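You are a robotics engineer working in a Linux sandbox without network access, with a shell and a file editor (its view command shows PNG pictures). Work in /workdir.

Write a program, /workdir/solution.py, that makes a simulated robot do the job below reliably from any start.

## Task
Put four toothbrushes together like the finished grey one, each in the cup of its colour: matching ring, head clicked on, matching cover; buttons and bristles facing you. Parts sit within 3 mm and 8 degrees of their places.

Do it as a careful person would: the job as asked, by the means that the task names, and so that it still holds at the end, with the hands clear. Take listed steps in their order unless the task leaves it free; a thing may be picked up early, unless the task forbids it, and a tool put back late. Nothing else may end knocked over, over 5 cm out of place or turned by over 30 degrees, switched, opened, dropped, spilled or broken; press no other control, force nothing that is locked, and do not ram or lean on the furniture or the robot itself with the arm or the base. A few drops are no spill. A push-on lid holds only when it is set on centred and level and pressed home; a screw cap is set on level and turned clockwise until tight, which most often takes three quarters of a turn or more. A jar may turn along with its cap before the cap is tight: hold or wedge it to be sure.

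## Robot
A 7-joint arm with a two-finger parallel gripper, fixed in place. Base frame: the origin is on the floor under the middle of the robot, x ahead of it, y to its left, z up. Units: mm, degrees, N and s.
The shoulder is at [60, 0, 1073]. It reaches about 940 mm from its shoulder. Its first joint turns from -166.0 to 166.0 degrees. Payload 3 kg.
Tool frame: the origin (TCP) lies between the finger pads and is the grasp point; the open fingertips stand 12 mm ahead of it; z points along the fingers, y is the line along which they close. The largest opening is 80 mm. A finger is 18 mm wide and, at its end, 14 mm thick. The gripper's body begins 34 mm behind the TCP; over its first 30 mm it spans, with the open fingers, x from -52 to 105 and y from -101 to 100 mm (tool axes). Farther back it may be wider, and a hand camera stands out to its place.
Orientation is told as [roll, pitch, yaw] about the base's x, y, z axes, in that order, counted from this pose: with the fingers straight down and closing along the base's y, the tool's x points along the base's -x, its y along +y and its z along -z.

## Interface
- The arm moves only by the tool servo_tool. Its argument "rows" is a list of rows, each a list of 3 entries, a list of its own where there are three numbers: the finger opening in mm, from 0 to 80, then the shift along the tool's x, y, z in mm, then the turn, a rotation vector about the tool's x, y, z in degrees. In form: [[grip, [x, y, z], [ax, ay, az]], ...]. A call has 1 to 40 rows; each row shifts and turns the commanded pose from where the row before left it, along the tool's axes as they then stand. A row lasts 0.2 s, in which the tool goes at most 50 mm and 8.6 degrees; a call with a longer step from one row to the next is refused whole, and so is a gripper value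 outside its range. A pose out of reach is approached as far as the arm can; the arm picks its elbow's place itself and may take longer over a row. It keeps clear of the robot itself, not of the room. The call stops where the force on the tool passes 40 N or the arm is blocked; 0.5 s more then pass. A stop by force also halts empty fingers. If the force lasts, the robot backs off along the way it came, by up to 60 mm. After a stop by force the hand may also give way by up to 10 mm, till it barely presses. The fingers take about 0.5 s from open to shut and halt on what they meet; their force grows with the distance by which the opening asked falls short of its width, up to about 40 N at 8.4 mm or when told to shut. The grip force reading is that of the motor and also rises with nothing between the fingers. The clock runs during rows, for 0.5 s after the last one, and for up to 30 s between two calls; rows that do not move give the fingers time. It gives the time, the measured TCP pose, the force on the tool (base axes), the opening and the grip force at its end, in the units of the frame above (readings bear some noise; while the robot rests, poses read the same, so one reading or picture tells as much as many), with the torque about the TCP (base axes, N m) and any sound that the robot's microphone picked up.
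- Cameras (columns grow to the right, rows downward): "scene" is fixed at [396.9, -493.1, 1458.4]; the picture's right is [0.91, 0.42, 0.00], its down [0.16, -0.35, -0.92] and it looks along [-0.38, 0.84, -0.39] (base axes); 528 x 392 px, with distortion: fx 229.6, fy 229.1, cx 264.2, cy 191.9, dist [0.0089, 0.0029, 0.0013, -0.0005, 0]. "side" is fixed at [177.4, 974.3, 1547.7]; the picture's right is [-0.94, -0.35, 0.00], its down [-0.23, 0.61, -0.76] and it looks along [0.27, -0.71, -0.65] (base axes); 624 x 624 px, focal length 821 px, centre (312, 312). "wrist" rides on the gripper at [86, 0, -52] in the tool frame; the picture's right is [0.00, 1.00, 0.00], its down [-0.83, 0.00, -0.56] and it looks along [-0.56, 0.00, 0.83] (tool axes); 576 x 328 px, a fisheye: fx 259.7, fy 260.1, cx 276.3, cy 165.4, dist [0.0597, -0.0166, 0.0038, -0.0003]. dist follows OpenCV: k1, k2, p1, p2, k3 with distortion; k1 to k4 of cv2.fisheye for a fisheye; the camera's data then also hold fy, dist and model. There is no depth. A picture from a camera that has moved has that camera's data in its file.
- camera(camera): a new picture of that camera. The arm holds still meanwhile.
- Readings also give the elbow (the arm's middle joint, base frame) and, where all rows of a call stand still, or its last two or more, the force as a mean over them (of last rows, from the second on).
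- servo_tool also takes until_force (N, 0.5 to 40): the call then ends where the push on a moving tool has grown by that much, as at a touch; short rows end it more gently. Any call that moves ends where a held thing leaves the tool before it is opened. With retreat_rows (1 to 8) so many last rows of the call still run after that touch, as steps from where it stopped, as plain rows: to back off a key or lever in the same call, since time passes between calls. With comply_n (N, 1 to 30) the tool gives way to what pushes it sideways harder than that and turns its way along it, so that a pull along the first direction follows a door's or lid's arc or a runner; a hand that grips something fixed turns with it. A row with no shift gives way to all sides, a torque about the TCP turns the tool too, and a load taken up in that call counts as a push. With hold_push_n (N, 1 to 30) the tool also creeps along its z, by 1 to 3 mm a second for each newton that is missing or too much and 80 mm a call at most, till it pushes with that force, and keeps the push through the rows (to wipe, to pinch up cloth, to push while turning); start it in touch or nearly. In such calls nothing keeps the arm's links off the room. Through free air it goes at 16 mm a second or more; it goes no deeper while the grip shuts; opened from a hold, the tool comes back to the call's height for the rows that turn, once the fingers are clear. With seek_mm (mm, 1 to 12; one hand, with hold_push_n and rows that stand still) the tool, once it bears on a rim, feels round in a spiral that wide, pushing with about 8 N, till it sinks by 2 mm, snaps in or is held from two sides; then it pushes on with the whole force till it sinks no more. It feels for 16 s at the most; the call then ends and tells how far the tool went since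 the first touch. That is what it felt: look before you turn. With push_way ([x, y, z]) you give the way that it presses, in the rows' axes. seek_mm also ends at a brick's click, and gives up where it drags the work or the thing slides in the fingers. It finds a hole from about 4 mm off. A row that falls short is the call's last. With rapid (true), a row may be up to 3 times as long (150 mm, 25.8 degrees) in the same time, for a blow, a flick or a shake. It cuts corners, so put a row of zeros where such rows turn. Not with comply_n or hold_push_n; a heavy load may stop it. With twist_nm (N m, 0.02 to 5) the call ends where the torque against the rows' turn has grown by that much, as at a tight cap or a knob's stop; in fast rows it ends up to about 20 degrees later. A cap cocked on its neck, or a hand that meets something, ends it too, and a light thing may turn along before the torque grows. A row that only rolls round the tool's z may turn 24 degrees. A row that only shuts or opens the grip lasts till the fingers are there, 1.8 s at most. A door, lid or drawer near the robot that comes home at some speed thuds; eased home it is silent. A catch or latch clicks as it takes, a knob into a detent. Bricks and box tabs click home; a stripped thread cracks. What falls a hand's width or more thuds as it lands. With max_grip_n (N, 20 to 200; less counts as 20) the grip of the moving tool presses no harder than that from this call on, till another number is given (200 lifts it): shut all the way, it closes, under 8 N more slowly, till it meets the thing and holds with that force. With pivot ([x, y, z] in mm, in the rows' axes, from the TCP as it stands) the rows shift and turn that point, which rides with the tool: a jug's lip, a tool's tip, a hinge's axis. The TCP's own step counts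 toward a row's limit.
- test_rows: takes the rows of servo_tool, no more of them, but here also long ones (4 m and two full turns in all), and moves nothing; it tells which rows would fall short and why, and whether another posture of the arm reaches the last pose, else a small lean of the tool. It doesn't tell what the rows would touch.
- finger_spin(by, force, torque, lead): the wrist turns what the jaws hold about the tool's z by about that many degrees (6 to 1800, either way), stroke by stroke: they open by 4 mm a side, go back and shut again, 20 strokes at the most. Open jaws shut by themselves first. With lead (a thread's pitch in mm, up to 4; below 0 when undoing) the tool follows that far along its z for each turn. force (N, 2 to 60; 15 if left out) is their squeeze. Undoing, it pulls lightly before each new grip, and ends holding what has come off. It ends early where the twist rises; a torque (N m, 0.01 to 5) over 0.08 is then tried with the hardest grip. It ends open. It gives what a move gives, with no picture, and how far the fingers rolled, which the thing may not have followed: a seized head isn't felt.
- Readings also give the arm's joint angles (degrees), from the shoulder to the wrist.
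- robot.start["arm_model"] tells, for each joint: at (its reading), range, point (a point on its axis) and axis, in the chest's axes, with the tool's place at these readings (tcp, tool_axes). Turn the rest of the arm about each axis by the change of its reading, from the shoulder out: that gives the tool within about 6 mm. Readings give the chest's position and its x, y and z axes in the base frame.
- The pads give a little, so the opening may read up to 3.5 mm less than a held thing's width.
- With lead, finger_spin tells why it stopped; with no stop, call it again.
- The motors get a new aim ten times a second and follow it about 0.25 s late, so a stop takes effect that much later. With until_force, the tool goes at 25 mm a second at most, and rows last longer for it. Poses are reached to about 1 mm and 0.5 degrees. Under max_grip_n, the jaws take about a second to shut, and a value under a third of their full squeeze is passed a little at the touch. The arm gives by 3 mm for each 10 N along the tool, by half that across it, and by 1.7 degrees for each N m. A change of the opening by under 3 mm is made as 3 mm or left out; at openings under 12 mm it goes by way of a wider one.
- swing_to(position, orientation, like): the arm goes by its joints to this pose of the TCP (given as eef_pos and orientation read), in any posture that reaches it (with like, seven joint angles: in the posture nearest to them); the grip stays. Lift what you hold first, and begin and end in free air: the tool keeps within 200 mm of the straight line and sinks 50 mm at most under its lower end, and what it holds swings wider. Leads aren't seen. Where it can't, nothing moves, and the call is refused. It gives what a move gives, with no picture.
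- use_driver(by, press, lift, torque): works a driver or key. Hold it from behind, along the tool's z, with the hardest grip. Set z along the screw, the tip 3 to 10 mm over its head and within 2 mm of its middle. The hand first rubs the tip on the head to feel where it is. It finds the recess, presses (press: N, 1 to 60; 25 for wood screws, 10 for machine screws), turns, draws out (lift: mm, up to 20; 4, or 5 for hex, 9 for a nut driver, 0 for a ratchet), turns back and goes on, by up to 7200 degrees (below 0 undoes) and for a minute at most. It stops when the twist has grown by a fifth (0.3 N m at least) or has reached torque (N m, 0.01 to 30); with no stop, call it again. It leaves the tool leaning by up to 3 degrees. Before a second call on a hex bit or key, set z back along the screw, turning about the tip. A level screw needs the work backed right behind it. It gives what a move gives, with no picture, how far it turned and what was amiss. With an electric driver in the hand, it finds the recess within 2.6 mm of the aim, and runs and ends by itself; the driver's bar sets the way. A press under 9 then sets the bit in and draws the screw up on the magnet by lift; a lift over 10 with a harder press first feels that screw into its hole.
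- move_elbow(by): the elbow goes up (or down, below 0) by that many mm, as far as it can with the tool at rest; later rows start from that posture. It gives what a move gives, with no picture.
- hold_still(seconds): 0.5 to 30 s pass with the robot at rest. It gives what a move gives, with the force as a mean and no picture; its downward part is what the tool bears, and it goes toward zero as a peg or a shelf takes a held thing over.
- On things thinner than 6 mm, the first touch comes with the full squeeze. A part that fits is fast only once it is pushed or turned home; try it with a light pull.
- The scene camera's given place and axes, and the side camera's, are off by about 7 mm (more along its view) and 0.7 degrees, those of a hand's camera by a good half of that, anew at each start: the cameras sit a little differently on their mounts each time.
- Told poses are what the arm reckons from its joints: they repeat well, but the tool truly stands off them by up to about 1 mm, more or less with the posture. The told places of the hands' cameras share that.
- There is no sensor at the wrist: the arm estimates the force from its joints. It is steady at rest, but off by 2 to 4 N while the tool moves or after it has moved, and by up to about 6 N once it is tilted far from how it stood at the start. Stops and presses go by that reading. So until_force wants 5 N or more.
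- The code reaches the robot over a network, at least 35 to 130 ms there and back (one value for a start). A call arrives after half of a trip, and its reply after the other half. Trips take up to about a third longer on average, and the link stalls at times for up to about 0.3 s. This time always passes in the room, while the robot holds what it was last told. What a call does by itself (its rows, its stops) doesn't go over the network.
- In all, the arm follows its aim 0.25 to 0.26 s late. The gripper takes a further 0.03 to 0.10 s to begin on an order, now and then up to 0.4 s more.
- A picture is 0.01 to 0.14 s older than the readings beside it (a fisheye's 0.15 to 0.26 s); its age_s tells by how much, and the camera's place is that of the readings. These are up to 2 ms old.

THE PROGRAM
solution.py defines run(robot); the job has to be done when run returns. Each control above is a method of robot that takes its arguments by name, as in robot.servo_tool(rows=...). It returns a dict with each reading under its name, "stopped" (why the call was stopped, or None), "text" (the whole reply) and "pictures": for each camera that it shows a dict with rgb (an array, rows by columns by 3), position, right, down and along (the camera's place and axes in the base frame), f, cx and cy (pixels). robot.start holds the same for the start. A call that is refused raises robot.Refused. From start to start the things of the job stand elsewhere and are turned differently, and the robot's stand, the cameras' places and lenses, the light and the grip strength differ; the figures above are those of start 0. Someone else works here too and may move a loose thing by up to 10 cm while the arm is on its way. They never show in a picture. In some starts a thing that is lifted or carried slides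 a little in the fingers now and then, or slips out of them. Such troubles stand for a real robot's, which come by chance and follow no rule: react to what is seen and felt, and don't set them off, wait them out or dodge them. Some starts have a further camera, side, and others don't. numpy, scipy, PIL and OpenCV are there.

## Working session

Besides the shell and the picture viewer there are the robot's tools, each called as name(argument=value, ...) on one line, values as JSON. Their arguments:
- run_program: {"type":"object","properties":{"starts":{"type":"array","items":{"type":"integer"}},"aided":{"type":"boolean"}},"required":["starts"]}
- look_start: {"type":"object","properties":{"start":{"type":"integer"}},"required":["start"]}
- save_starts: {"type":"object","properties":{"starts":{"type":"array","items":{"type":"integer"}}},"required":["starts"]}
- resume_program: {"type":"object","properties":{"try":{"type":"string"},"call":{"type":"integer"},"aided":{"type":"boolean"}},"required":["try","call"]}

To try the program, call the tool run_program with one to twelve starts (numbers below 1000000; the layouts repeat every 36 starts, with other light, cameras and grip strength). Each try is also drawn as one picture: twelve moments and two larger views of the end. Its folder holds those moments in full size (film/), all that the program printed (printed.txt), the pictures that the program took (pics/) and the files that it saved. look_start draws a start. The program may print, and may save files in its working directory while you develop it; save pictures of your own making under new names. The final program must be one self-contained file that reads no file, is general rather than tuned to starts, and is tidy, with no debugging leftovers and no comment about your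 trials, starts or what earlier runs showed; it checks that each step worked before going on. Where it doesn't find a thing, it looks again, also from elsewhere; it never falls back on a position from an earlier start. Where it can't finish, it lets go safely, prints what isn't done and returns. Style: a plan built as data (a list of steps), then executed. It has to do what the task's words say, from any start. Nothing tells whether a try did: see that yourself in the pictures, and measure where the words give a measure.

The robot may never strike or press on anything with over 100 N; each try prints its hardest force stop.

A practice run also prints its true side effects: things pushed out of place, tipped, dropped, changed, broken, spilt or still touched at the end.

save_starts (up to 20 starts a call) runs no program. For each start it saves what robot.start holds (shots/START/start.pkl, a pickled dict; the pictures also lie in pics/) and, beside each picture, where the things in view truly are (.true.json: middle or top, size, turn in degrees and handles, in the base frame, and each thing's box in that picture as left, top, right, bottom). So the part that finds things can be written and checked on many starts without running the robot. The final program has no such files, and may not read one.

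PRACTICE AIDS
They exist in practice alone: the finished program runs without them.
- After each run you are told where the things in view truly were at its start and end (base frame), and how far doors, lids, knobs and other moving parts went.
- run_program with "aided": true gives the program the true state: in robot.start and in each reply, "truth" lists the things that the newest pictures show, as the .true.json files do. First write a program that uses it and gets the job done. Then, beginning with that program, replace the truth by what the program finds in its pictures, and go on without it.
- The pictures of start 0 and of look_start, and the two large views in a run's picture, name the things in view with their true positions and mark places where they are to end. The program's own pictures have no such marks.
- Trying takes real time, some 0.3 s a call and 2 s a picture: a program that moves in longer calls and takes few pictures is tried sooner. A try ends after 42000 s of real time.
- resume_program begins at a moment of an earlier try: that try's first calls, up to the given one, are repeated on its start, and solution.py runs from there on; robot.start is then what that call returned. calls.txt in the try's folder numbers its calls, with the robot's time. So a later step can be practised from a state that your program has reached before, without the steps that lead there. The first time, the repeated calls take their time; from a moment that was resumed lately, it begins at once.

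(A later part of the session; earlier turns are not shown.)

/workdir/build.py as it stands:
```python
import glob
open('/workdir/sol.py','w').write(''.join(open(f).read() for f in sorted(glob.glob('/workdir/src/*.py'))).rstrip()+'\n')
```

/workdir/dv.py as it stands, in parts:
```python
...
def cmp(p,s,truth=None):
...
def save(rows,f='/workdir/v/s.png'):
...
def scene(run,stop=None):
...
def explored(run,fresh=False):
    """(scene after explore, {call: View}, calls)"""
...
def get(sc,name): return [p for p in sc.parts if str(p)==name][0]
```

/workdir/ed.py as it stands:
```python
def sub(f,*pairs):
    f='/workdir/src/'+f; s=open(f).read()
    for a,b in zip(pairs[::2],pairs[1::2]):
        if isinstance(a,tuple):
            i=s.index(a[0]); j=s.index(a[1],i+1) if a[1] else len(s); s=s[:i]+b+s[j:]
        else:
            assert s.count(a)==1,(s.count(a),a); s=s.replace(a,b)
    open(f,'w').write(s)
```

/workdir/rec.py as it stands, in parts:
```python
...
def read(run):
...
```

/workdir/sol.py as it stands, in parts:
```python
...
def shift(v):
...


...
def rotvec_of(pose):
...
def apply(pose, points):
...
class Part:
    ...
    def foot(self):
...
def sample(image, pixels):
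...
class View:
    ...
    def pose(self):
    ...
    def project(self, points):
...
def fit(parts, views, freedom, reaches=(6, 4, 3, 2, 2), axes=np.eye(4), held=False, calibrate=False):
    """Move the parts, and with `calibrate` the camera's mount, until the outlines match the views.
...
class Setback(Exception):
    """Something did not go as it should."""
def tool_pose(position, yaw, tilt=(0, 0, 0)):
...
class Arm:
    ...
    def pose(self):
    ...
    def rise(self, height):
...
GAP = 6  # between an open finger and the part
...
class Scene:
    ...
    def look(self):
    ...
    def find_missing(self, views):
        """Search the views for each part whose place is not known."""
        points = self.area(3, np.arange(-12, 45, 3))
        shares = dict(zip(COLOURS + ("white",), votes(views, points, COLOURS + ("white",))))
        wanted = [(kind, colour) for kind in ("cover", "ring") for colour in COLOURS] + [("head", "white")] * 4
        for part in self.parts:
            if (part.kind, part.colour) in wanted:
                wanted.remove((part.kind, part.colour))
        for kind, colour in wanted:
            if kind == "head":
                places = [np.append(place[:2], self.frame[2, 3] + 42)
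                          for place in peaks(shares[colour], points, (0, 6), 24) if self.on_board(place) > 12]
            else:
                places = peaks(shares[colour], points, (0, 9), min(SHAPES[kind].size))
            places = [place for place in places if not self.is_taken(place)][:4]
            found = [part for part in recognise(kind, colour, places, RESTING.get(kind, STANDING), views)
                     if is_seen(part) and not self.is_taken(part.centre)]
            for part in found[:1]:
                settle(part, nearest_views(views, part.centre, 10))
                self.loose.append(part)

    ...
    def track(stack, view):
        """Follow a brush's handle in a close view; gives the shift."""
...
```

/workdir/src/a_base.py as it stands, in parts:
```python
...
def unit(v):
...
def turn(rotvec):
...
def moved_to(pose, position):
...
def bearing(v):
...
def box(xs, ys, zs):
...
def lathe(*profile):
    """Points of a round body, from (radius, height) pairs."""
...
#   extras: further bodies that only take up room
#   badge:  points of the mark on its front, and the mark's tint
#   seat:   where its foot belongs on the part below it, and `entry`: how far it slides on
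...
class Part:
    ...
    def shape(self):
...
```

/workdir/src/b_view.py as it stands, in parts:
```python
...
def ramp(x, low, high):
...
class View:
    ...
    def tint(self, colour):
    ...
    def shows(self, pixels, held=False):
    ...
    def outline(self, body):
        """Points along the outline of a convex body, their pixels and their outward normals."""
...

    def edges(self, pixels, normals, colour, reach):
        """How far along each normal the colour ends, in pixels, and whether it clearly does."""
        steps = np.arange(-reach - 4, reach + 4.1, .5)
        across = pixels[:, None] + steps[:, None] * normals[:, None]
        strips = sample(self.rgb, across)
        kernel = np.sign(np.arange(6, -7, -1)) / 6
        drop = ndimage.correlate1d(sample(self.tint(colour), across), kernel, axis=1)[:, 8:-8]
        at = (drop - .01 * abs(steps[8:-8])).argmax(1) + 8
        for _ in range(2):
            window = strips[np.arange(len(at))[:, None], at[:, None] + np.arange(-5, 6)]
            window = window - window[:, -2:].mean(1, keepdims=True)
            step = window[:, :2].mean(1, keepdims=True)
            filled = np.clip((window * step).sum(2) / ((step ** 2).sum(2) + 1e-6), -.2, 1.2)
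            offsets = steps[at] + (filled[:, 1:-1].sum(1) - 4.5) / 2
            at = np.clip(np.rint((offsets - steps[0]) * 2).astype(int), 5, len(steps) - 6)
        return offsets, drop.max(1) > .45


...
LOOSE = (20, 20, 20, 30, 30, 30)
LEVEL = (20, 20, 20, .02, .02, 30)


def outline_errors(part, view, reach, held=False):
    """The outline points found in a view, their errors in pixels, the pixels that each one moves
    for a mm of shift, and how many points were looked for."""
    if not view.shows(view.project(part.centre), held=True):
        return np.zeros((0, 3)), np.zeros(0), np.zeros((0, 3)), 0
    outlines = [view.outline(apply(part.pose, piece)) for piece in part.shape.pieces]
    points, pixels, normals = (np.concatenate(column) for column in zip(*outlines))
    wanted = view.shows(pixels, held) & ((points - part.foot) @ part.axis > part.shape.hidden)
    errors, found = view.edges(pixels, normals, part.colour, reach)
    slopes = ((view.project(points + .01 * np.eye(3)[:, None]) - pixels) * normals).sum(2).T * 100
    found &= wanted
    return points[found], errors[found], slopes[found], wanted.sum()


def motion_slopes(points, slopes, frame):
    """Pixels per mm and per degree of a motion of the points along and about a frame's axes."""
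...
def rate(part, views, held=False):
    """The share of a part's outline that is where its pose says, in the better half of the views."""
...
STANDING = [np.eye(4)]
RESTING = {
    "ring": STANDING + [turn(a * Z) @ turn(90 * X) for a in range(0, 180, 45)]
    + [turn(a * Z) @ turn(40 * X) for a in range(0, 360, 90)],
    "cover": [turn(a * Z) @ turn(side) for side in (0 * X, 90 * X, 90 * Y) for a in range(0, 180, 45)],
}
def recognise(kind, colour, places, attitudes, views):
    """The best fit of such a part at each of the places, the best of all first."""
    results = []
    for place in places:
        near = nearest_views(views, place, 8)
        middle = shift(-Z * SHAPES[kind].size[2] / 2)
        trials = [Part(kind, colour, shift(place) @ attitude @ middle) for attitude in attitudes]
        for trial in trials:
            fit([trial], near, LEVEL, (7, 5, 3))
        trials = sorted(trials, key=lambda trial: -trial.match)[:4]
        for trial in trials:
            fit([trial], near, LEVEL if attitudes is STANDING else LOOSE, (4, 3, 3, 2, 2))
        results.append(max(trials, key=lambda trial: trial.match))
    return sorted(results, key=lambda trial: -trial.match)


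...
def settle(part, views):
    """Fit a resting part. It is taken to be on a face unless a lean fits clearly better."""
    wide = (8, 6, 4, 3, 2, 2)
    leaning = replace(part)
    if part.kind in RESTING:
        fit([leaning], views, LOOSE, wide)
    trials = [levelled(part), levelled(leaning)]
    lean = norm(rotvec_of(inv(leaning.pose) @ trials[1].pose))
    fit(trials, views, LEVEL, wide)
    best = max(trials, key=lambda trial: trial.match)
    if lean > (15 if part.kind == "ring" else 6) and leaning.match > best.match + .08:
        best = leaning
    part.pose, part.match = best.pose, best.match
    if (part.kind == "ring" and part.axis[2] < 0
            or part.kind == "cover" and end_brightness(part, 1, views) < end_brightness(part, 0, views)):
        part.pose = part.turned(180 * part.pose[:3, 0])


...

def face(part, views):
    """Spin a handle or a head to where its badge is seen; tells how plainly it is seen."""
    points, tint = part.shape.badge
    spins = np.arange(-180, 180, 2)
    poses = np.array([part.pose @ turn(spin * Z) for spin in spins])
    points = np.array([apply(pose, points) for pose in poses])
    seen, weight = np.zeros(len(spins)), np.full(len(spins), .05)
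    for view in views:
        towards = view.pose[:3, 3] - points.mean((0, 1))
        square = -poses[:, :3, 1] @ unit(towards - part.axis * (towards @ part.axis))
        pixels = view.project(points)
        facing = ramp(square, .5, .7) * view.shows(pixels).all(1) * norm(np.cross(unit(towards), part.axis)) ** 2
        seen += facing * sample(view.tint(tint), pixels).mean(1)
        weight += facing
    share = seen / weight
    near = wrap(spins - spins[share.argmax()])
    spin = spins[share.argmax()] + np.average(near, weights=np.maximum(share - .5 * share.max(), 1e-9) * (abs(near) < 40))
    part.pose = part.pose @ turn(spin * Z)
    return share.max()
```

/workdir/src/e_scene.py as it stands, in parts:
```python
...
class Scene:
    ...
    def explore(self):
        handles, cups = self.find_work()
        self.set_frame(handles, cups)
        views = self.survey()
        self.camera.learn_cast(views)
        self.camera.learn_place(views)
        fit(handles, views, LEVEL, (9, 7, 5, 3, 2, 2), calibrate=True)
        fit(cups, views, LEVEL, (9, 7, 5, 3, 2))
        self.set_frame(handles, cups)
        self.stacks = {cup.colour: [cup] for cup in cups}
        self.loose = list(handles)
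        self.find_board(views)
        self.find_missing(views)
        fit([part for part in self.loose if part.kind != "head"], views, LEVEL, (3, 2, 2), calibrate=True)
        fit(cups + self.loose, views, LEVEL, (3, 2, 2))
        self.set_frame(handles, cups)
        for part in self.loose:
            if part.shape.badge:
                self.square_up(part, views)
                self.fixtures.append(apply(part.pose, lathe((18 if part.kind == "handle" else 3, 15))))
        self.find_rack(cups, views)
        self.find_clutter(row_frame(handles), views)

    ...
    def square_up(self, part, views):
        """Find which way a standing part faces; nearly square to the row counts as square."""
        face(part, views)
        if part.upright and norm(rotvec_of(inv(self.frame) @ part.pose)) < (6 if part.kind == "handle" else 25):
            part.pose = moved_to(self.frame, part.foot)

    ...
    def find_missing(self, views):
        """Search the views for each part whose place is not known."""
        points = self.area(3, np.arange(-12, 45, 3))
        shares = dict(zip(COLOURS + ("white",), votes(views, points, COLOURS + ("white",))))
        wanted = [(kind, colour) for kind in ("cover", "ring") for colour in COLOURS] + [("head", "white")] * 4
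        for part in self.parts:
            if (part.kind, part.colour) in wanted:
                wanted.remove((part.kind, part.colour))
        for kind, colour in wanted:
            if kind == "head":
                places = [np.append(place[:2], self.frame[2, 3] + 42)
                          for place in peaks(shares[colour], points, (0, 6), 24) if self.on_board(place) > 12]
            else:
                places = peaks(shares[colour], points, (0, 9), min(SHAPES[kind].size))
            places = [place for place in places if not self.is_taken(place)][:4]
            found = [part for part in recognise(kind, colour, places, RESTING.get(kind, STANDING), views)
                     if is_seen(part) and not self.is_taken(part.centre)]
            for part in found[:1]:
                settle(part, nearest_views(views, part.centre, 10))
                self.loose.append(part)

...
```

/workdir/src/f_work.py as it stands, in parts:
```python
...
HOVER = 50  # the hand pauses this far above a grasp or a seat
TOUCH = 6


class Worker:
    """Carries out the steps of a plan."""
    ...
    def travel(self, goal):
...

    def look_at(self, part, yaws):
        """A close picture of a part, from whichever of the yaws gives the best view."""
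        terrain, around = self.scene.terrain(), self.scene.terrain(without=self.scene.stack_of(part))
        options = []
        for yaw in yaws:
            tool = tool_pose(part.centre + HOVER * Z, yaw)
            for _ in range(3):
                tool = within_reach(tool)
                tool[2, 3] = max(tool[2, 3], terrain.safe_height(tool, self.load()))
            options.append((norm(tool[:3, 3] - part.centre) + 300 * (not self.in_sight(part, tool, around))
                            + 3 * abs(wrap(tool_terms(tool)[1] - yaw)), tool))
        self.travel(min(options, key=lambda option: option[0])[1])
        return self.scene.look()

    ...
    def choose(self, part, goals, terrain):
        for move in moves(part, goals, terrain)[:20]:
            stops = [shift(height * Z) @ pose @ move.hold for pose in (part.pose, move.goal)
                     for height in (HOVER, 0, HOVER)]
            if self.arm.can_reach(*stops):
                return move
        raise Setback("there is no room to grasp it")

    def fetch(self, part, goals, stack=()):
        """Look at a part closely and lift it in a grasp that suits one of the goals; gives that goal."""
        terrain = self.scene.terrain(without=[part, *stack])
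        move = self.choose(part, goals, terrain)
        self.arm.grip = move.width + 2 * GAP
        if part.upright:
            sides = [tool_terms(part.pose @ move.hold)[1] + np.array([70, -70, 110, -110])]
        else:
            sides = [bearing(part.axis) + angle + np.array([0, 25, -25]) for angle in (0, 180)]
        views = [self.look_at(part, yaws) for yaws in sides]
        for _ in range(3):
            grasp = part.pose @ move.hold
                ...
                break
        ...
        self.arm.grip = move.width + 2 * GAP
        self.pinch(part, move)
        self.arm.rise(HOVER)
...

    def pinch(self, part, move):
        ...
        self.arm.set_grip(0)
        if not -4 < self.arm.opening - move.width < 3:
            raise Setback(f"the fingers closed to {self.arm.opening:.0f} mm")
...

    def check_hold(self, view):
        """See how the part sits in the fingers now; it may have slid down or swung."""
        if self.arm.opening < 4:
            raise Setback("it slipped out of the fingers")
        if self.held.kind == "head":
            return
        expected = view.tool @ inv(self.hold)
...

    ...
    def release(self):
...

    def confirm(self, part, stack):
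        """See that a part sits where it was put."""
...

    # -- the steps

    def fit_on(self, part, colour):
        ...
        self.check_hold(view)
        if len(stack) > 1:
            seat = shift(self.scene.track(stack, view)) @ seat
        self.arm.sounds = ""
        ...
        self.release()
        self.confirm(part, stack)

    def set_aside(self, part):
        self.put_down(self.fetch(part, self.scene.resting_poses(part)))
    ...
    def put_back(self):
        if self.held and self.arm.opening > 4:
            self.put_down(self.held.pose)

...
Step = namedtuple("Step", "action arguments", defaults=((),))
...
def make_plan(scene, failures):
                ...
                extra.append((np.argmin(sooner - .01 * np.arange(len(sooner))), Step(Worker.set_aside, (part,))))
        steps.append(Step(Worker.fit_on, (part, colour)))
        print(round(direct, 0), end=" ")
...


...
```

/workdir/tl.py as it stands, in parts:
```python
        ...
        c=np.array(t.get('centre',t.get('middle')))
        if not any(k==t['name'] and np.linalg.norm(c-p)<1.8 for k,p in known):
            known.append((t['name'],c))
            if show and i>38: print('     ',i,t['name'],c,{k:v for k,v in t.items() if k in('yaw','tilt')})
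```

View /workdir/v/s.png

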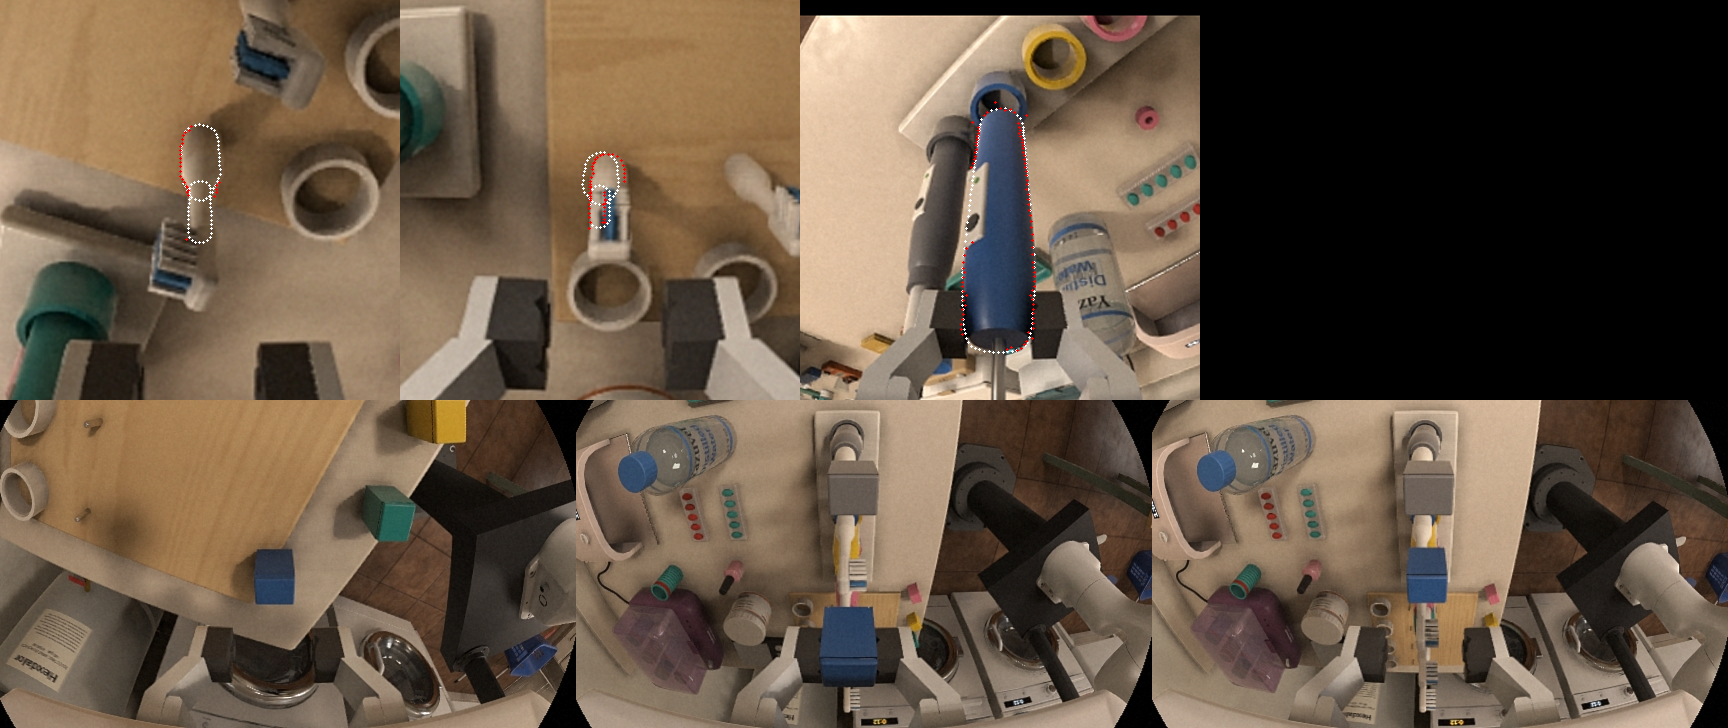

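```bash
cd /workdir && mkdir -p bak && cp -r src bak/src013 && sed -i "s/if not any(k==t\['name'\] and np.linalg.norm(c-p)<1.8 for k,p in known):/if not any(k==t['name'] and np.linalg.norm(c-p)<1.8 and abs(y-t['yaw'])<2.5 for k,p,y in known):/; s/known.append((t\['name'\],c))/known.append((t['name'],c,t['yaw']))/" tl.py && python tl.py runs/013_start3 -c | grep handle; cat > t12.py <<'E'
from dv import *
sc,V,C=explored('runs/013_start3')
H=sorted([p for p in sc.loose if p.kind=='head'],key=lambda p:-p.foot[0])
def ortho(v,pose,a,b,o,ra,rb,k=12):
    A,B=np.arange(*ra,1/k),np.arange(*rb,1/k)[::-1]
    P=apply(pose,o+A[None,:,None]*a+B[:,None,None]*b); im=sample(v.rgb,v.project(P)).astype(np.uint8)
    for x in range(-100,100,5):
        if ra[0]<x<ra[1]: im[:,int((x-ra[0])*k)]=(255,255,0) if x else (255,0,0)
        if rb[0]<x<rb[1]: im[int((rb[1]-x)*k)]=(255,255,0); cv2.putText(im,str(x),(0,int((rb[1]-x)*k)),0,.4,(255,255,255))
    return im
r1=[];r2=[]
for h,lo in zip(H[1:],(263,283,303)):
    vs=[V[i] for i in V if lo<i<=lo+5]; h.pose[2,3]=868.3; fit([h],vs,(20,20,.1,.02,.02,1),(4,3,2,2)); print(cmp(h,3))
    r1+=[ortho(vs[1],h.pose,X,Z,-12*Y,(-10,10),(55,90)),ortho(vs[0],h.pose,X,Z,-12*Y,(-10,10),(55,90))]
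    r2+=[ortho(v,h.pose,X,Y,82.5*Z,(-10,10),(-17,8)) for v in vs[::-1]]
save([r1,r2])
E
python t12.py
```

```text
      50 toothbrush handle [ 635.  245. 1006.] {'yaw': -42.0, 'tilt': 1}
      55 toothbrush handle [633. 245. 958.] {'yaw': -42.0, 'tilt': 0}
      68 toothbrush handle [ 598.  279. 1010.] {'yaw': -45.0, 'tilt': 0}
      73 toothbrush handle [598. 280. 958.] {'yaw': -45.0, 'tilt': 0}
      86 toothbrush handle [ 563.  315. 1006.] {'yaw': -45.0, 'tilt': 1}
      91 toothbrush handle [563. 315. 958.] {'yaw': -45.0, 'tilt': 0}
      104 toothbrush handle [ 528.  351. 1008.] {'yaw': -45.0, 'tilt': 0}
      109 toothbrush handle [527. 350. 958.] {'yaw': -44.0, 'tilt': 0}
      154 toothbrush handle [563. 315. 958.] {'yaw': -42.0, 'tilt': 0}
[0.7 0.3 0.3] tilt 0/0 yaw -45/-45
[ 0.7 -0.1  0.3] tilt 0/0 yaw -45/-45
[0.1 0.7 0.3] tilt 0/0 yaw -45/-45
```

View /workdir/v/s.png

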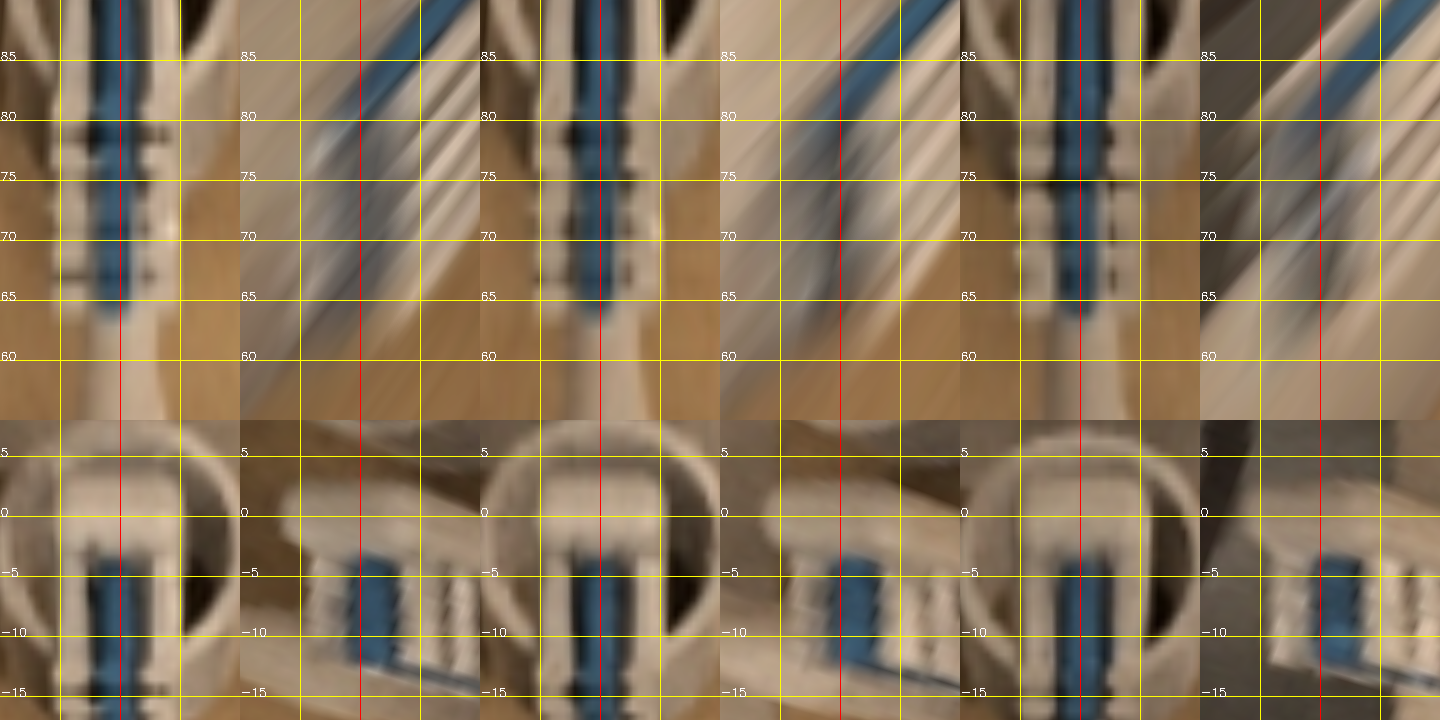

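```bash
cd /workdir && python - <<'E'
from ed import sub
sub('a_base.py',
("#   badge:  points","KINDS ="),'''#   marks:  flat patches of another tint, with the way that they face; the first is on its front
#   seat:   where its foot belongs on the part below it, and `entry`: how far it slides on
Shape = namedtuple("Shape", "size pieces hidden extras marks seat entry", defaults=(-1, [], [], None, 0))
Mark = namedtuple("Mark", "tint corners normal")
SHAPES = {
    "cup": Shape((38, 38, 26), [lathe((17.5, 0), (19.2, 26))], hidden=16),
    "handle": Shape((27, 27, 135), [lathe((13.5, 0), (13.5, 105), (12.9, 115), (12, 122), (11, 131), (9.7, 135))],
                    hidden=36, extras=[lathe((4, 135), (4, 166))],
                    marks=[Mark("white", box((-6, 6), (-14.2, -12.3), (53, 103)), -Y)],
                    seat=(0, 0, 0), entry=27),
    "ring": Shape((19, 19, 9), [lathe((9.5, 0), (9.5, 9))], seat=(0, 0, 135), entry=31),
    "head": Shape((14, 14, 84), [lathe((7, 0), (7, 24), (4, 36))],
                  extras=[box((-6.3, 6.3), (-12, 3), (60, 84))],
                  marks=[Mark("blue", box((-1.5, 1.5), (-12, -11.5), (63.5, 81.3)), -Y),
                         Mark("blue", box((-1.5, 1.5), (-12, -3.2), (80.5, 81.3)), Z)],
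                  seat=(0, 0, 9), entry=22),
    "cover": Shape((17.5, 20.8, 28.8), [box((-8.75, 8.75), (-10.4, 10.4), (0, 28.8))],
                   seat=(0, -4.5, 57.6), entry=27),
}
''')
sub('b_view.py',
('    outlines = [view.outline','    slopes = (('),'''    bodies = [(part.colour, piece) for piece in part.shape.pieces]
    if part.colour == "white":  # too faint against the worktop to go by alone
        bodies += [mark[:2] for mark in part.shape.marks if facing(part, mark, view) > .3]
    results = []
    for colour, body in bodies:
        points, pixels, normals = view.outline(apply(part.pose, body))
        results.append((points, pixels, normals, *view.edges(pixels, normals, colour, reach)))
    points, pixels, normals, errors, found = (np.concatenate(column) for column in zip(*results))
    wanted = view.shows(pixels, held) & ((points - part.foot) @ part.axis > part.shape.hidden)
''',
'''    slopes = ((view.project(points + .01 * np.eye(3)[:, None]) - pixels) * normals).sum(2).T * 100
    found &= wanted
    return points[found], errors[found], slopes[found], wanted.sum()
''','''    found &= wanted
    return points[found], errors[found], view.slopes(points, normals)[found], wanted.sum()
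''',
'''    def edges(self''','''    def slopes(self, points, normals):
        """The pixels that each point moves along its normal for a mm along x, y and z."""
        moved = self.project(points + .01 * np.eye(3)[:, None]) - self.project(points)
        return (moved * normals).sum(2).T * 100

    def edges(self''',
'''def outline_errors(''','''def facing(part, mark, view):
    """How squarely a mark faces the camera."""
    return unit(apply(inv(part.pose), view.pose[:3, 3]) - mark.corners.mean(0)) @ mark.normal


def outline_errors(''',
('def face(',None),'''def face(part, views):
    """Spin a handle or a head to where the mark on its front is seen; tells whether it is."""
    mark = part.shape.marks[0]
    inner = box(*np.linspace(mark.corners[0], mark.corners[-1], 6)[1:-1].T)
    trials = [replace(part, pose=part.pose @ turn(spin * Z)) for spin in range(0, 360, 6)]
    for trial in trials:
        seen, weight = 0, .2
        for view in views:
            pixels = view.project(apply(trial.pose, inner))
            square = ramp(facing(trial, mark, view), .2, .7) * view.shows(pixels).all()
            seen, weight = seen + square * sample(view.tint(mark.tint), pixels).mean(), weight + square
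        trial.match = seen / weight
    best = max(trials, key=lambda trial: trial.match)
    if best.match > .2:
        part.pose = best.pose
    return best.match > .2


def spin_error(handle, view):
    """By how many degrees the button panel is further round than the handle's pose says."""
    mark, spin = handle.shape.marks[0], 0.0
    for reach in (8, 4, 2):
        points, pixels, normals = view.outline(apply(handle.pose @ turn(spin * Z), mark.corners))
        errors, found = view.edges(pixels, -normals, handle.colour, reach)
        slopes = motion_slopes(points, view.slopes(points, -normals), handle.pose)[:, 5]
        sides = [found & (side * slopes > .5 * abs(slopes).max()) for side in (1, -1)]
        if min(side.sum() for side in sides) > 4:
            spin += np.mean([np.median(errors[side] / slopes[side]) for side in sides])
    return spin


''',
'    fit(trials, views, LEVEL, wide)','    fit(trials, views, SIDEWAYS if part.kind == "head" and part.upright else LEVEL, wide)',
'''LEVEL = (20, 20, 20, .02, .02, 30)
''','''LEVEL = (20, 20, 20, .02, .02, 30)
SIDEWAYS = (20, 20, .02, .02, .02, .02)
''')
sub('e_scene.py','part.shape.badge','part.shape.marks',
'''(6 if part.kind == "handle" else 25)''','''(10 if part.kind == "handle" else 25)''',
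'''RESTING.get(kind, STANDING)''','''RESTING.get(kind, [moved_to(self.frame, 0 * X)])''',
'''        fit(cups + self.loose, views, LEVEL, (3, 2, 2))
''','''        fit(cups, views, LEVEL, (3, 2, 2))
''')
sub('b_view.py','''            fit([trial], near, LEVEL, (7, 5, 3))''','''            fit([trial], near, rough, (7, 5, 3))''',
'LEVEL if attitudes is STANDING else LOOSE','LOOSE if kind in RESTING else rough',
'''    results = []
    for place in places:''','''    results, rough = [], SIDEWAYS if kind == "head" else LEVEL
    for place in places:''')
E
cat > t12.py <<'E'
from dv import *
sc,V,C=explored('runs/013_start3',True)
H=sorted([p for p in sc.loose if p.kind=='head'],key=lambda p:-p.foot[0])
for h,lo in zip(H[:1]*2+H,(175,209,243,263,283,303)):
    h=replace(h); print(cmp(h,3),round(h.match,2),end=' -> ');vs=[V[i] for i in V if lo<i<=lo+5]; settle(h,vs); print(cmp(h,3),np.array([rate(h,[v]) for v in vs]))
for c,ns in (('blue',(55,57)),('yellow',(73,75)),('pink',(91,93)),('teal',(109,111))):
    p=replace(get(sc,c+' handle'))
    print([round(spin_error(p,V[i]),1) for i in V if 12<i<=39 and facing(p,p.shape.marks[0],V[i])>.4])
    p.pose=sc.stacks[c][0].pose; fit([p],[V[n] for n in ns],LEVEL); print(c,[(round(spin_error(p,V[n])+bearing(p.pose[:3,0]),1),round(facing(p,p.shape.marks[0],V[n]),2)) for n in ns])
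E
python t12.py
```

```text
[ 0.8 -0.5  0.5] tilt 0/0 yaw -45/-45 0.6 -> [0.4 0.1 0.5] tilt 0/0 yaw -45/-45 [0.53 0.6 ]
[ 0.8 -0.5  0.5] tilt 0/0 yaw -45/-45 0.6 -> [0.  0.3 0.5] tilt 0/0 yaw -45/-45 [0.55 0.64]
[ 0.8 -0.5  0.5] tilt 0/0 yaw -45/-45 0.6 -> [0.1 0.2 0.5] tilt 0/0 yaw -45/-45 [0.5  0.67]
[ 1.  -0.2  0.5] tilt 0/0 yaw -45/-45 0.49 -> [0.5 0.7 0.5] tilt 0/0 yaw -45/-45 [0.79 0.56]
[ 1.5 -0.4  0.5] tilt 0/0 yaw -45/-45 0.51 -> [0.6 0.2 0.5] tilt 0/0 yaw -45/-45 [0.75 0.58]
[ 0.8 -0.1  0.5] tilt 0/0 yaw -45/-45 0.35 -> [0.  0.9 0.5] tilt 0/0 yaw -45/-45 [0.78 0.64]
[0.0, 1.0, 0.0, 0.0]
blue [(-45.0, 0.31), (-45.0, 0.23)]
[2.2, 0.0, 0.0, 0.0]
yellow [(-45.0, 0.16), (-45.0, 0.29)]
[1.2, 2.4, 0.0, 0.0]
pink [(-45.0, 0.17), (-45.0, 0.29)]
[0.0, 2.1, 0.0, 0.0]
teal [(-45.0, 0.16), (-45.0, 0.29)]
```

```bash
cd /workdir && python - <<'E'
from ed import sub
sub('f_work.py',
'def look_at(self, part, yaws):','def look_at(self, part, yaws, offset=HOVER * Z):',
'tool_pose(part.centre + HOVER * Z, yaw)','tool_pose(part.centre + offset, yaw)',
'''        if self.arm.opening < 4:
            raise Setback("it slipped out of the fingers")
        if self.held.kind == "head":
''','''        if self.arm.opening < EMPTY:
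            raise Setback("it slipped out of the fingers")
        if self.held.kind not in RESTING:
''',
'self.arm.opening > 4:','self.arm.opening > EMPTY:',
'TOUCH = 6\n','TOUCH = 6\nEMPTY = 1.5  # shut fingers read less than this\n',
('    def confirm','    # -- the steps'),'''    def confirm(self, part):
        """See that a part sits where it was put."""
        seen = replace(part)
        freedom = (.2, .2, 20, .02, .02, 30) if part.kind in RESTING else (.5, .5, .5, .02, .02, .02)
        fit([seen], [self.scene.look()], freedom, (8, 6, 4, 3, 2, 2))
        error = inv(part.pose) @ seen.pose
        print("   seen", round(seen.match, 2), error[:3, 3].round(1), rotvec_of(error).round(1))

''',
'''        if len(stack) > 1:
            seat = shift(self.scene.track''','''        if part.kind in ("ring", "head"):
            seat = shift(self.scene.track''',
'''        self.confirm(part, stack)

''','''        self.confirm(part)

    def square(self, colour):
        """Look at a handle from the front and turn it in its cup until its button faces the robot."""
        cup, handle, *_ = stack = self.scene.stacks[colour]
        back = cup.pose[:3, 1]
        for _ in range(3):
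            view = self.look_at(handle, [bearing(back)], 95 * Z - 60 * back)
            self.scene.track(stack, view)
            spin = spin_error(handle, view)
            print("   spin", round(spin, 1))
            if abs(spin) < 4.5:
                return
            terrain = self.scene.terrain(without=stack)
            move = self.choose(replace(handle, pose=handle.pose @ turn(spin * Z)), [handle.pose], terrain)
            self.arm.grip = move.width + 2 * GAP
            grasp = handle.pose @ turn(spin * Z) @ move.hold
            self.travel(shift(HOVER * Z) @ grasp)
            self.pinch(grasp, move.width)
            self.arm.move(handle.pose @ move.hold)
            self.release()

''',
('        self.pinch(part, move)','        for height in'),'''        self.pinch(part.pose @ move.hold, move.width)
        # Closing has centred the part between the pads and squared it to them.
        slip = (inv(part.pose @ move.hold) @ self.arm.pose)[:3, 3] * (1, 0, 1)
        self.held, self.hold = part, move.hold @ shift(slip)
        self.scene.loose.remove(part)
        self.arm.rise(HOVER)
        return move.goal

    def pinch(self, grasp, width):
''',
('        if not -4 < self.arm.opening - move.width','    def check_hold'),'''        if not -4 < self.arm.opening - width < 3:
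            raise Setback(f"the fingers closed to {self.arm.opening:.0f} mm")

''',
'''        steps.append(Step(Worker.fit_on''','''        if kind == "head":
            steps.append(Step(Worker.square, (colour,)))
        steps.append(Step(Worker.fit_on''')
E
cat > lg.py <<'E'
"""compact log: lg.py RUN..."""
import sys,re
for r in sys.argv[1:]:
    s=open(r+'/log.txt').read()
    s=s.replace('[0. 0. 0.] ','').replace('\n   ',' | ').replace('fit_on ','')
    s=re.sub(r' \[[-\d.]+, [-\d.]+, ([-\d.]+)\]',r' F\1',s); s=re.sub(r'-?0\.(?=[ \]])','0',s); s=re.sub(r'(?<![\d])0\.(?=\d)','.',s); s=re.sub(' +',' ',s).replace('[ ','[').replace(' ]',']').replace(' [0 0 0]','')
    print('==',r); print(s)
E
python build.py
```

```text
(no output)
```

run_program(starts=[5,6,7,9], aided=true)

```text
start 5: the program ran to its end; ended at 1071 s after 547 calls; force stops 4, the hardest at 68 N; side effects: none; picture: runs/014_start5/film.png
truly, at the start (base frame, mm): toothbrush handle middle [552.0, 440.0, 950.0], turned -43.0 degrees; marker ring middle [462.0, 400.0, 872.0], turned 12.0 degrees; bristle cover middle [401.0, 443.0, 882.0], turned 32.0 degrees; toothbrush handle middle [511.0, 478.0, 950.0], turned -43.0 degrees; marker ring middle [397.0, 388.0, 872.0], turned -25.0 degrees; bristle cover middle [358.0, 330.0, 874.0], turned -66.0 degrees; toothbrush handle middle [470.0, 517.0, 950.0], turned -43.0 degrees; marker ring middle [519.0, 239.0, 864.0], turned -75.0 degrees; bristle cover middle [433.0, 351.0, 882.0], turned -33.0 degrees; toothbrush handle middle [593.0, 402.0, 950.0], turned -43.0 degrees; marker ring middle [562.0, 189.0, 864.0], turned 180.0 degrees; bristle cover middle [674.0, 328.0, 874.0], turned 169.0 degrees; brush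 head middle [433.0, 477.0, 910.0], turned -43.0 degrees; brush head middle [474.0, 439.0, 910.0], turned -43.0 degrees; brush head middle [515.0, 400.0, 910.0], turned -43.0 degrees; brush head middle [556.0, 362.0, 910.0], turned -43.0 degrees
truly, at the end (base frame, mm): toothbrush handle middle [597.0, 279.0, 958.0], turned -43.0 degrees; marker ring middle [598.0, 278.0, 1015.0], turned -12.0 degrees; bristle cover middle [401.0, 443.0, 882.0], turned 32.0 degrees; toothbrush handle middle [488.0, 355.0, 880.0], turned 137.0 degrees; marker ring middle [445.0, 317.0, 878.0], turned 132.0 degrees; bristle cover middle [358.0, 330.0, 874.0], turned -66.0 degrees; toothbrush handle middle [669.0, 209.0, 958.0], turned -46.0 degrees; marker ring middle [669.0, 209.0, 1015.0], turned -103.0 degrees; bristle cover middle [666.0, 205.0, 1092.0], turned 135.0 degrees; toothbrush handle middle [704.0, 174.0, 958.0], turned -45.0 degrees; marker ring middle [704.0, 173.0, 1015.0], turned 134.0 degrees; bristle cover middle [701.0, 171.0, 1092.0], turned -45.0 degrees; brush head middle [434.0, 476.0, 910.0], turned -43.0 degrees; brush head middle [412.0, 285.0, 878.0], turned 137.0 degrees; brush head middle [667.0, 207.0, 1062.0], turned -46.0 degrees; brush head middle [702.0, 172.0, 1062.0], turned -45.0 degrees

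start 6: the program ran to its end; ended at 858 s after 408 calls; force stops 0; side effects: none; picture: runs/014_start6/film.png
truly, at the start (base frame, mm): toothbrush handle middle [609.0, 506.0, 950.0], turned -45.0 degrees; marker ring middle [445.0, 385.0, 864.0], turned -85.0 degrees; bristle cover middle [605.0, 312.0, 874.0], turned 148.0 degrees; toothbrush handle middle [569.0, 545.0, 950.0], turned -45.0 degrees; marker ring middle [716.0, 417.0, 864.0], turned 54.0 degrees; bristle cover middle [461.0, 441.0, 882.0], turned -14.0 degrees; toothbrush handle middle [530.0, 585.0, 950.0], turned -45.0 degrees; marker ring middle [582.0, 273.0, 864.0], turned 66.0 degrees; bristle cover middle [653.0, 221.0, 874.0], turned 138.0 degrees; toothbrush handle middle [648.0, 466.0, 950.0], turned -45.0 degrees; marker ring middle [499.0, 350.0, 864.0], turned -2.0 degrees; bristle cover middle [394.0, 455.0, 874.0], turned -65.0 degrees; brush head middle [491.0, 546.0, 910.0], turned -45.0 degrees; brush head middle [531.0, 507.0, 910.0], turned -45.0 degrees; brush head middle [570.0, 467.0, 910.0], turned -45.0 degrees; brush head middle [610.0, 427.0, 910.0], turned -45.0 degrees
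truly, at the end (base frame, mm): toothbrush handle middle [668.0, 349.0, 958.0], turned -46.0 degrees; marker ring middle [668.0, 350.0, 1015.0], turned -84.0 degrees; bristle cover middle [665.0, 347.0, 1092.0], turned 135.0 degrees; toothbrush handle middle [589.0, 435.0, 883.0], turned 5.0 degrees; marker ring middle [536.0, 396.0, 872.0], turned 78.0 degrees; bristle cover middle [461.0, 441.0, 882.0], turned -14.0 degrees; toothbrush handle middle [529.0, 585.0, 950.0], turned -46.0 degrees; marker ring middle [582.0, 273.0, 864.0], turned 66.0 degrees; bristle cover middle [653.0, 221.0, 874.0], turned 138.0 degrees; toothbrush handle middle [774.0, 244.0, 958.0], turned -46.0 degrees; marker ring middle [775.0, 244.0, 1015.0], turned 132.0 degrees; bristle cover middle [771.0, 241.0, 1092.0], turned -45.0 degrees; brush head middle [666.0, 347.0, 1062.0], turned -45.0 degrees; brush head middle [772.0, 242.0, 1062.0], turned -45.0 degrees; brush head middle [538.0, 426.0, 877.0], turned 124.0 degrees; brush head middle [669.0, 410.0, 871.0], turned 139.0 degrees

start 7: the program ran to its end; ended at 395 s after 193 calls; force stops 0; side effects: tb handle pink on the floor; tb cover yellow on the floor; picture: runs/014_start7/film.png
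truly, at the start (base frame, mm): toothbrush handle middle [501.0, 627.0, 950.0], turned -42.0 degrees; marker ring middle [298.0, 539.0, 864.0], turned 84.0 degrees; bristle cover middle [403.0, 436.0, 874.0], turned -38.0 degrees; toothbrush handle middle [459.0, 665.0, 950.0], turned -42.0 degrees; marker ring middle [486.0, 419.0, 864.0], turned 4.0 degrees; bristle cover middle [428.0, 474.0, 882.0], turned 136.0 degrees; toothbrush handle middle [418.0, 702.0, 950.0], turned -42.0 degrees; marker ring middle [455.0, 378.0, 864.0], turned 105.0 degrees; bristle cover middle [370.0, 459.0, 874.0], turned 51.0 degrees; toothbrush handle middle [543.0, 590.0, 950.0], turned -42.0 degrees; marker ring middle [324.0, 507.0, 864.0], turned 115.0 degrees; bristle cover middle [595.0, 546.0, 874.0], turned 12.0 degrees; brush head middle [381.0, 661.0, 910.0], turned -42.0 degrees; brush head middle [423.0, 624.0, 910.0], turned -42.0 degrees; brush head middle [465.0, 587.0, 910.0], turned -42.0 degrees; brush head middle [507.0, 549.0, 910.0], turned -42.0 degrees
truly, at the end (base frame, mm): toothbrush handle middle [521.0, 615.0, 950.0], turned -39.0 degrees; marker ring middle [298.0, 539.0, 864.0], turned 84.0 degrees; bristle cover middle [83.0, -211.0, 55.0], turned 120.0 degrees; toothbrush handle middle [76.0, 329.0, 12.0], turned -74.0 degrees; marker ring middle [486.0, 419.0, 864.0], turned 4.0 degrees; bristle cover middle [99.0, 142.0, 56.0], turned 149.0 degrees; toothbrush handle middle [632.0, 385.0, 958.0], turned -45.0 degrees; marker ring middle [632.0, 385.0, 1015.0], turned 30.0 degrees; bristle cover middle [298.0, 421.0, 10.0], turned 93.0 degrees; toothbrush handle middle [668.0, 351.0, 958.0], turned -45.0 degrees; marker ring middle [368.0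, 1063.0, 9.0], turned -147.0 degrees; bristle cover middle [355.0, 566.0, 882.0], turned -90.0 degrees; brush head middle [381.0, 661.0, 910.0], turned -42.0 degrees; brush head middle [630.0, 383.0, 1062.0], turned -45.0 degrees; brush head middle [414.0, 610.0, 876.0], turned 98.0 degrees; brush head middle [665.0, 548.0, 867.0], turned 31.0 degrees

start 9: the program ran to its end; ended at 674 s after 348 calls; force stops 0; side effects: none; picture: runs/014_start9/film.png
truly, at the start (base frame, mm): toothbrush handle middle [432.0, 541.0, 950.0], turned -45.0 degrees; marker ring middle [495.0, 468.0, 864.0], turned 142.0 degrees; bristle cover middle [246.0, 570.0, 874.0], turned -64.0 degrees; toothbrush handle middle [392.0, 581.0, 950.0], turned -45.0 degrees; marker ring middle [403.0, 433.0, 872.0], turned -73.0 degrees; bristle cover middle [465.0, 281.0, 874.0], turned 109.0 degrees; toothbrush handle middle [353.0, 620.0, 950.0], turned -45.0 degrees; marker ring middle [296.0, 400.0, 864.0], turned 3.0 degrees; bristle cover middle [566.0, 413.0, 874.0], turned 116.0 degrees; toothbrush handle middle [471.0, 502.0, 950.0], turned -45.0 degrees; marker ring middle [240.0, 446.0, 864.0], turned 17.0 degrees; bristle cover middle [415.0, 305.0, 874.0], turned 116.0 degrees; brush head middle [314.0, 582.0, 910.0], turned -45.0 degrees; brush head middle [354.0, 542.0, 910.0], turned -45.0 degrees; brush head middle [393.0, 503.0, 910.0], turned -45.0 degrees; brush head middle [433.0, 463.0, 910.0], turned -45.0 degrees
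truly, at the end (base frame, mm): toothbrush handle middle [491.0, 385.0, 958.0], turned -44.0 degrees; marker ring middle [492.0, 385.0, 1015.0], turned 45.0 degrees; bristle cover middle [246.0, 570.0, 874.0], turned -64.0 degrees; toothbrush handle middle [365.0, 512.0, 886.0], turned -62.0 degrees; marker ring middle [403.0, 433.0, 872.0], turned -73.0 degrees; bristle cover middle [465.0, 281.0, 874.0], turned 109.0 degrees; toothbrush handle middle [562.0, 315.0, 958.0], turned -45.0 degrees; marker ring middle [563.0, 315.0, 1015.0], turned 66.0 degrees; bristle cover middle [309.0, 466.0, 882.0], turned 150.0 degrees; toothbrush handle middle [597.0, 280.0, 958.0], turned -45.0 degrees; marker ring middle [598.0, 280.0, 1015.0], turned -13.0 degrees; bristle cover middle [415.0, 305.0, 874.0], turned 116.0 degrees; brush head middle [314.0, 582.0, 910.0], turned -45.0 degrees; brush head middle [288.0, 530.0, 876.0], turned -77.0 degrees; brush head middle [439.0, 481.0, 875.0], turned 86.0 degrees; brush head middle [428.0, 466.0, 910.0], turned -52.0 degrees
```

```bash
cd /workdir; python lg.py runs/014_start{6,7,9} | cut -c1-330
```

```text
== runs/014_start6
explore 0
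20.0 6.0 5.0 5.0 blue ring 30.7 [17. 17. 17. 17. 17.]
31.0 9.0 pink ring inf [17. 12. 12. 14. inf inf inf]
inf 9.0 inf 6.0 6.0 6.0 9.0 6.0 6.0 7.0 
blue handle blue 39 | short -.4 [-.2 .2] F1.7 | seen .66 [-.5 .4 -.6]
yellow handle yellow 55
SETBACK 65 fit on yellow handle - the arm fell short (out of reach)
put_back 65
withdraw 70
review 71 | lost []
6.0 5.0 5.0 blue ring 30.7 [17. 17. 17. 17.]
31.0 8.0 pink ring inf [12. 12. 14. inf inf inf]
inf 9.0 inf 6.0 6.0 6.0 9.0 6.0 6.0 7.0 
yellow handle yellow 99
SETBACK 109 fit on yellow handle - the arm fell short (out of reach)
put_back 109
withdraw 114
review 115 | lost []
6.0 5.0 5.0 blue ring 30.7 [17. 17. 17. 17.]
31.0 8.0 pink ring inf [12. 12. 14. inf inf inf]
inf 9.0 inf 6.0 6.0 6.0 9.0 6.0 6.0 7.0 
yellow handle yellow 143
SETBACK 153 fit on yellow handle - the arm fell short (out of reach)
put_back 153
withdraw 158
review 159 | lost []
6.0 5.0 5.0 blue ring 30.7 [17. 17. 17. 17.]
31.0 9.0 pink ring inf [12. 12. 14. inf inf inf]
inf 9.0 inf 6.0 6.0 6.0 9.0 6.0 6.0 7.0 
yellow handle yellow 187
SETBACK 197 fit on yellow handle - the arm fell short (out of reach)
put_back 197
withdraw 202
review 203 | lost []
6.0 5.0 blue ring 30.7 [17. 17. 17.]
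31.0 pink ring inf [12. 14. inf inf]
inf 9.0 inf 4.0 6.0 10.0 6.0 7.0 
set_aside pink ring 231 | hold .87 [0 0 .1] [0 -.1 0]
pink handle pink 246
SETBACK 256 fit on pink handle - the arm fell short (out of reach)
put_back 256
SETBACK 257 put back - the arm fell short (out of reach)
withdraw 257
review 259 | lost ['white head', 'white head']
5.0 blue ring 30.7 [17. 17.]
31.0 9.0 12.0 14.0 9.0 6.0 
teal handle teal 287 | short -.6 [.3 0] F.1 | seen .77 [.1 -.4 -.8]
blue ring blue 303 | hold .89 [-.2 .2 .6] | track .73 [.1 .2 0] | short .3 [.6 .1] F.3 | seen .46 [0 .1 -1.2]
teal ring teal 319 | hold .76 [0 .1 -.6] [0 -.1 0] | track .79 [-.2 -.3 0] | short -.8 [-.1 .5] F1.7 | seen .5 [-.2 0 -.2]
square blue 335 | track .81 [-.3 .5 0] | spin -.3
white head blue 337 | track .56 | short 5.7 [.4 -.2] F1.1 | short 5.3 [-.9 -.3] F.3 | push 20 1098.7 snap | seen .34 [0 -.6 -.4]
square teal 355 | track .72 [.1 0 0] | spin .7
white head teal 357 | track .0 | short 5.4 [.4 -.8] F-.3 | short 5.9 [-.4 .5] F-.8 | push 20 1095.3 snap | seen .38 [0 -.4 -.5]
blue cover blue 375 | hold .96 [-.3 .2 .3] [0 -.7 0] | short -.9 [0 .4] F.4 | seen .97 [-.2 -.3 -.5] [0 0 -.4]
teal cover teal 391 | hold 1.0 [-.1 .3 -.6] [0 -.2 0] | short -1.1 [-.2 0] F2.1 | seen .95 [-.4 .1 -.6] [0 0 -.1]

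withdraw 407
Not done: the yellow brush lacks its handle, ring, head, cover.
Not done: the pink brush lacks its handle, ring, head, cover.

== runs/014_start7
explore 0
19.0 13.0 9.0 7.0 17.0 8.0 9.0 9.0 49.0 6.0 6.0 6.0 blue cover inf [21. 21. inf inf inf inf inf inf inf 40 40 40 inf]
inf 7.0 6.0 5.0 
blue handle blue 39 | short .2 [-.4 .6] F.2 | seen .67 [-.7 .4 -.6]
set_aside blue cover 55 | hold .65 [-1.9 0 2.5] [0 .5 0]
yellow handle yellow 70 | short -.5 [.6 .3] F-.2 | seen .71 [-.6 .5 -.6]
pink handle pink 86
SETBACK 96 fit on pink handle - the arm fell short (out of reach)
put_back 96
SETBACK 97 put back - the arm fell short (out of reach)
withdraw 97
review 99 | lost ['teal handle', 'yellow cover', 'pink cover', 'teal cover', 'blue ring', 'white head', 'white head']
blue ring inf [inf]
inf 8.0 11.0 6.0 5.0 
blue ring blue 127
SETBACK 127 fit on blue ring - there is no room to grasp it
put_back 127
withdraw 127
review 128 | lost ['blue ring', 'white head']
8.0 5.0 
yellow ring yellow 156 | hold .89 [0 -.1 -.2] [0 .2 0] | track .61 [-.2 .3 0] | short -.4 [-.6 .9] F-.8 | seen .49 [-.1 .1 -.6]
square yellow 172 | track .85 [-.4 .4 0] | spin .3
white head yellow 174 | track .63 [.1 0 0] | short 5.3 [.4 .1] F-.8 | short 5.3 [.1 .4] F-1.2 | push 20 1095.0 snap | seen .39 [.7 -.5 -.3]

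withdraw 192
Not done: the blue brush lacks its ring, head, cover.
Not done: the yellow brush lacks its cover.
Not done: the pink brush lacks its handle, ring, head, cover.
Not done: the teal brush lacks its handle, ring, head, cover.

== runs/014_start9
explore 0
20.0 6.0 5.0 5.0 blue ring 19.3 [6. 6. 6. 6. 6.]
19.0 11.0 18.0 teal ring 50.4 [inf 23. 23. 46. inf inf inf inf]
50.0 60.0 6.0 6.0 6.0 11.0 yellow cover inf [3. 3. 7. 7. 9. 9. 9. 9. 9. 9. 20 inf inf inf]
inf 6.0 5.0 
blue handle blue 39 | short .9 [-.3 -.5] F1.2 | seen .66 [.4 -.3 -.5]
set_aside yellow cover 55 | hold .96 [-.1 0 .3] [0 -.2 0]
yellow handle yellow 69 | short .9 [-.2 -.1] F.4 | seen .58 [-.4 -.5 -.2]
set_aside teal ring 85 | hold .8 [-3.5 .1 5.8] [0 -.1 0]
pink handle pink 99
SETBACK 109 fit on pink handle - the arm fell short (stopped in row 7: the held thing left the tool; the commanded pose is now the measured one)
put_back 109
withdraw 109
review 111 | lost ['white head', 'white head']
4.0 blue ring 19.3 [6. 6.]
19.0 10.0 8.0 inf 6.0 9.0 6.0 
teal handle teal 139 | short .7 [.8 -.2] F1.0 | seen .77 [-.4 -.7 -.5]
blue ring blue 155 | hold .72 [-.1 0 -.2] [0 .1 0] | track .54 [-.1 -.4 0] | short .4 [.1 0] F-.2 | seen .57 [.1 -.1 .8]
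yellow ring yellow 171 | hold .92 [0 .1 0] [0 -.1 0] | track .71 [-.2 -.3 0] | short .4 [.3 .6] F-.3 | seen .52 [.2 .2 .1]
teal ring teal 187 | hold .99 [0 .1 .3] [0 .5 0] | track .76 [-.6 -.1 0] | short .8 [.7 -.4] F.9 | seen .52 [.4 .2 0]
square blue 203 | track .78 [-.4 .6 0] | spin -.5
white head blue 205
SETBACK 210 fit on white head - it is not where it was
put_back 210
withdraw 210
review 211 | lost []
60.0 9.0 5.0 9.0 6.0 5.0 
square blue 239 | track .76 [0 .1 0] | spin -.1
white head blue 241
SETBACK 246 fit on white head - it is not where it was
put_back 246
withdraw 246
review 247 | lost ['white head']
60.0 6.0 9.0 6.0 
square blue 275 | track .81 [.2 -.1 0] | spin .3
white head blue 277
SETBACK 282 fit on white head - it is not where it was
put_back 282
withdraw 282
review 283 | lost []
60.0 6.0 9.0 6.0 
square blue 311 | track .8 [-.1 .2 0] | spin -.4
white head blue 313
SETBACK 318 fit on white head - it is not where it was
put_back 318
withdraw 318
review 319 | lost []

withdraw 347
Not done: the blue brush lacks its head, cover.
Not done: the yellow brush lacks its head, cover.
Not done: the pink brush lacks its handle, ring, head, cover.
Not done: the teal brush lacks its head, cover.
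```

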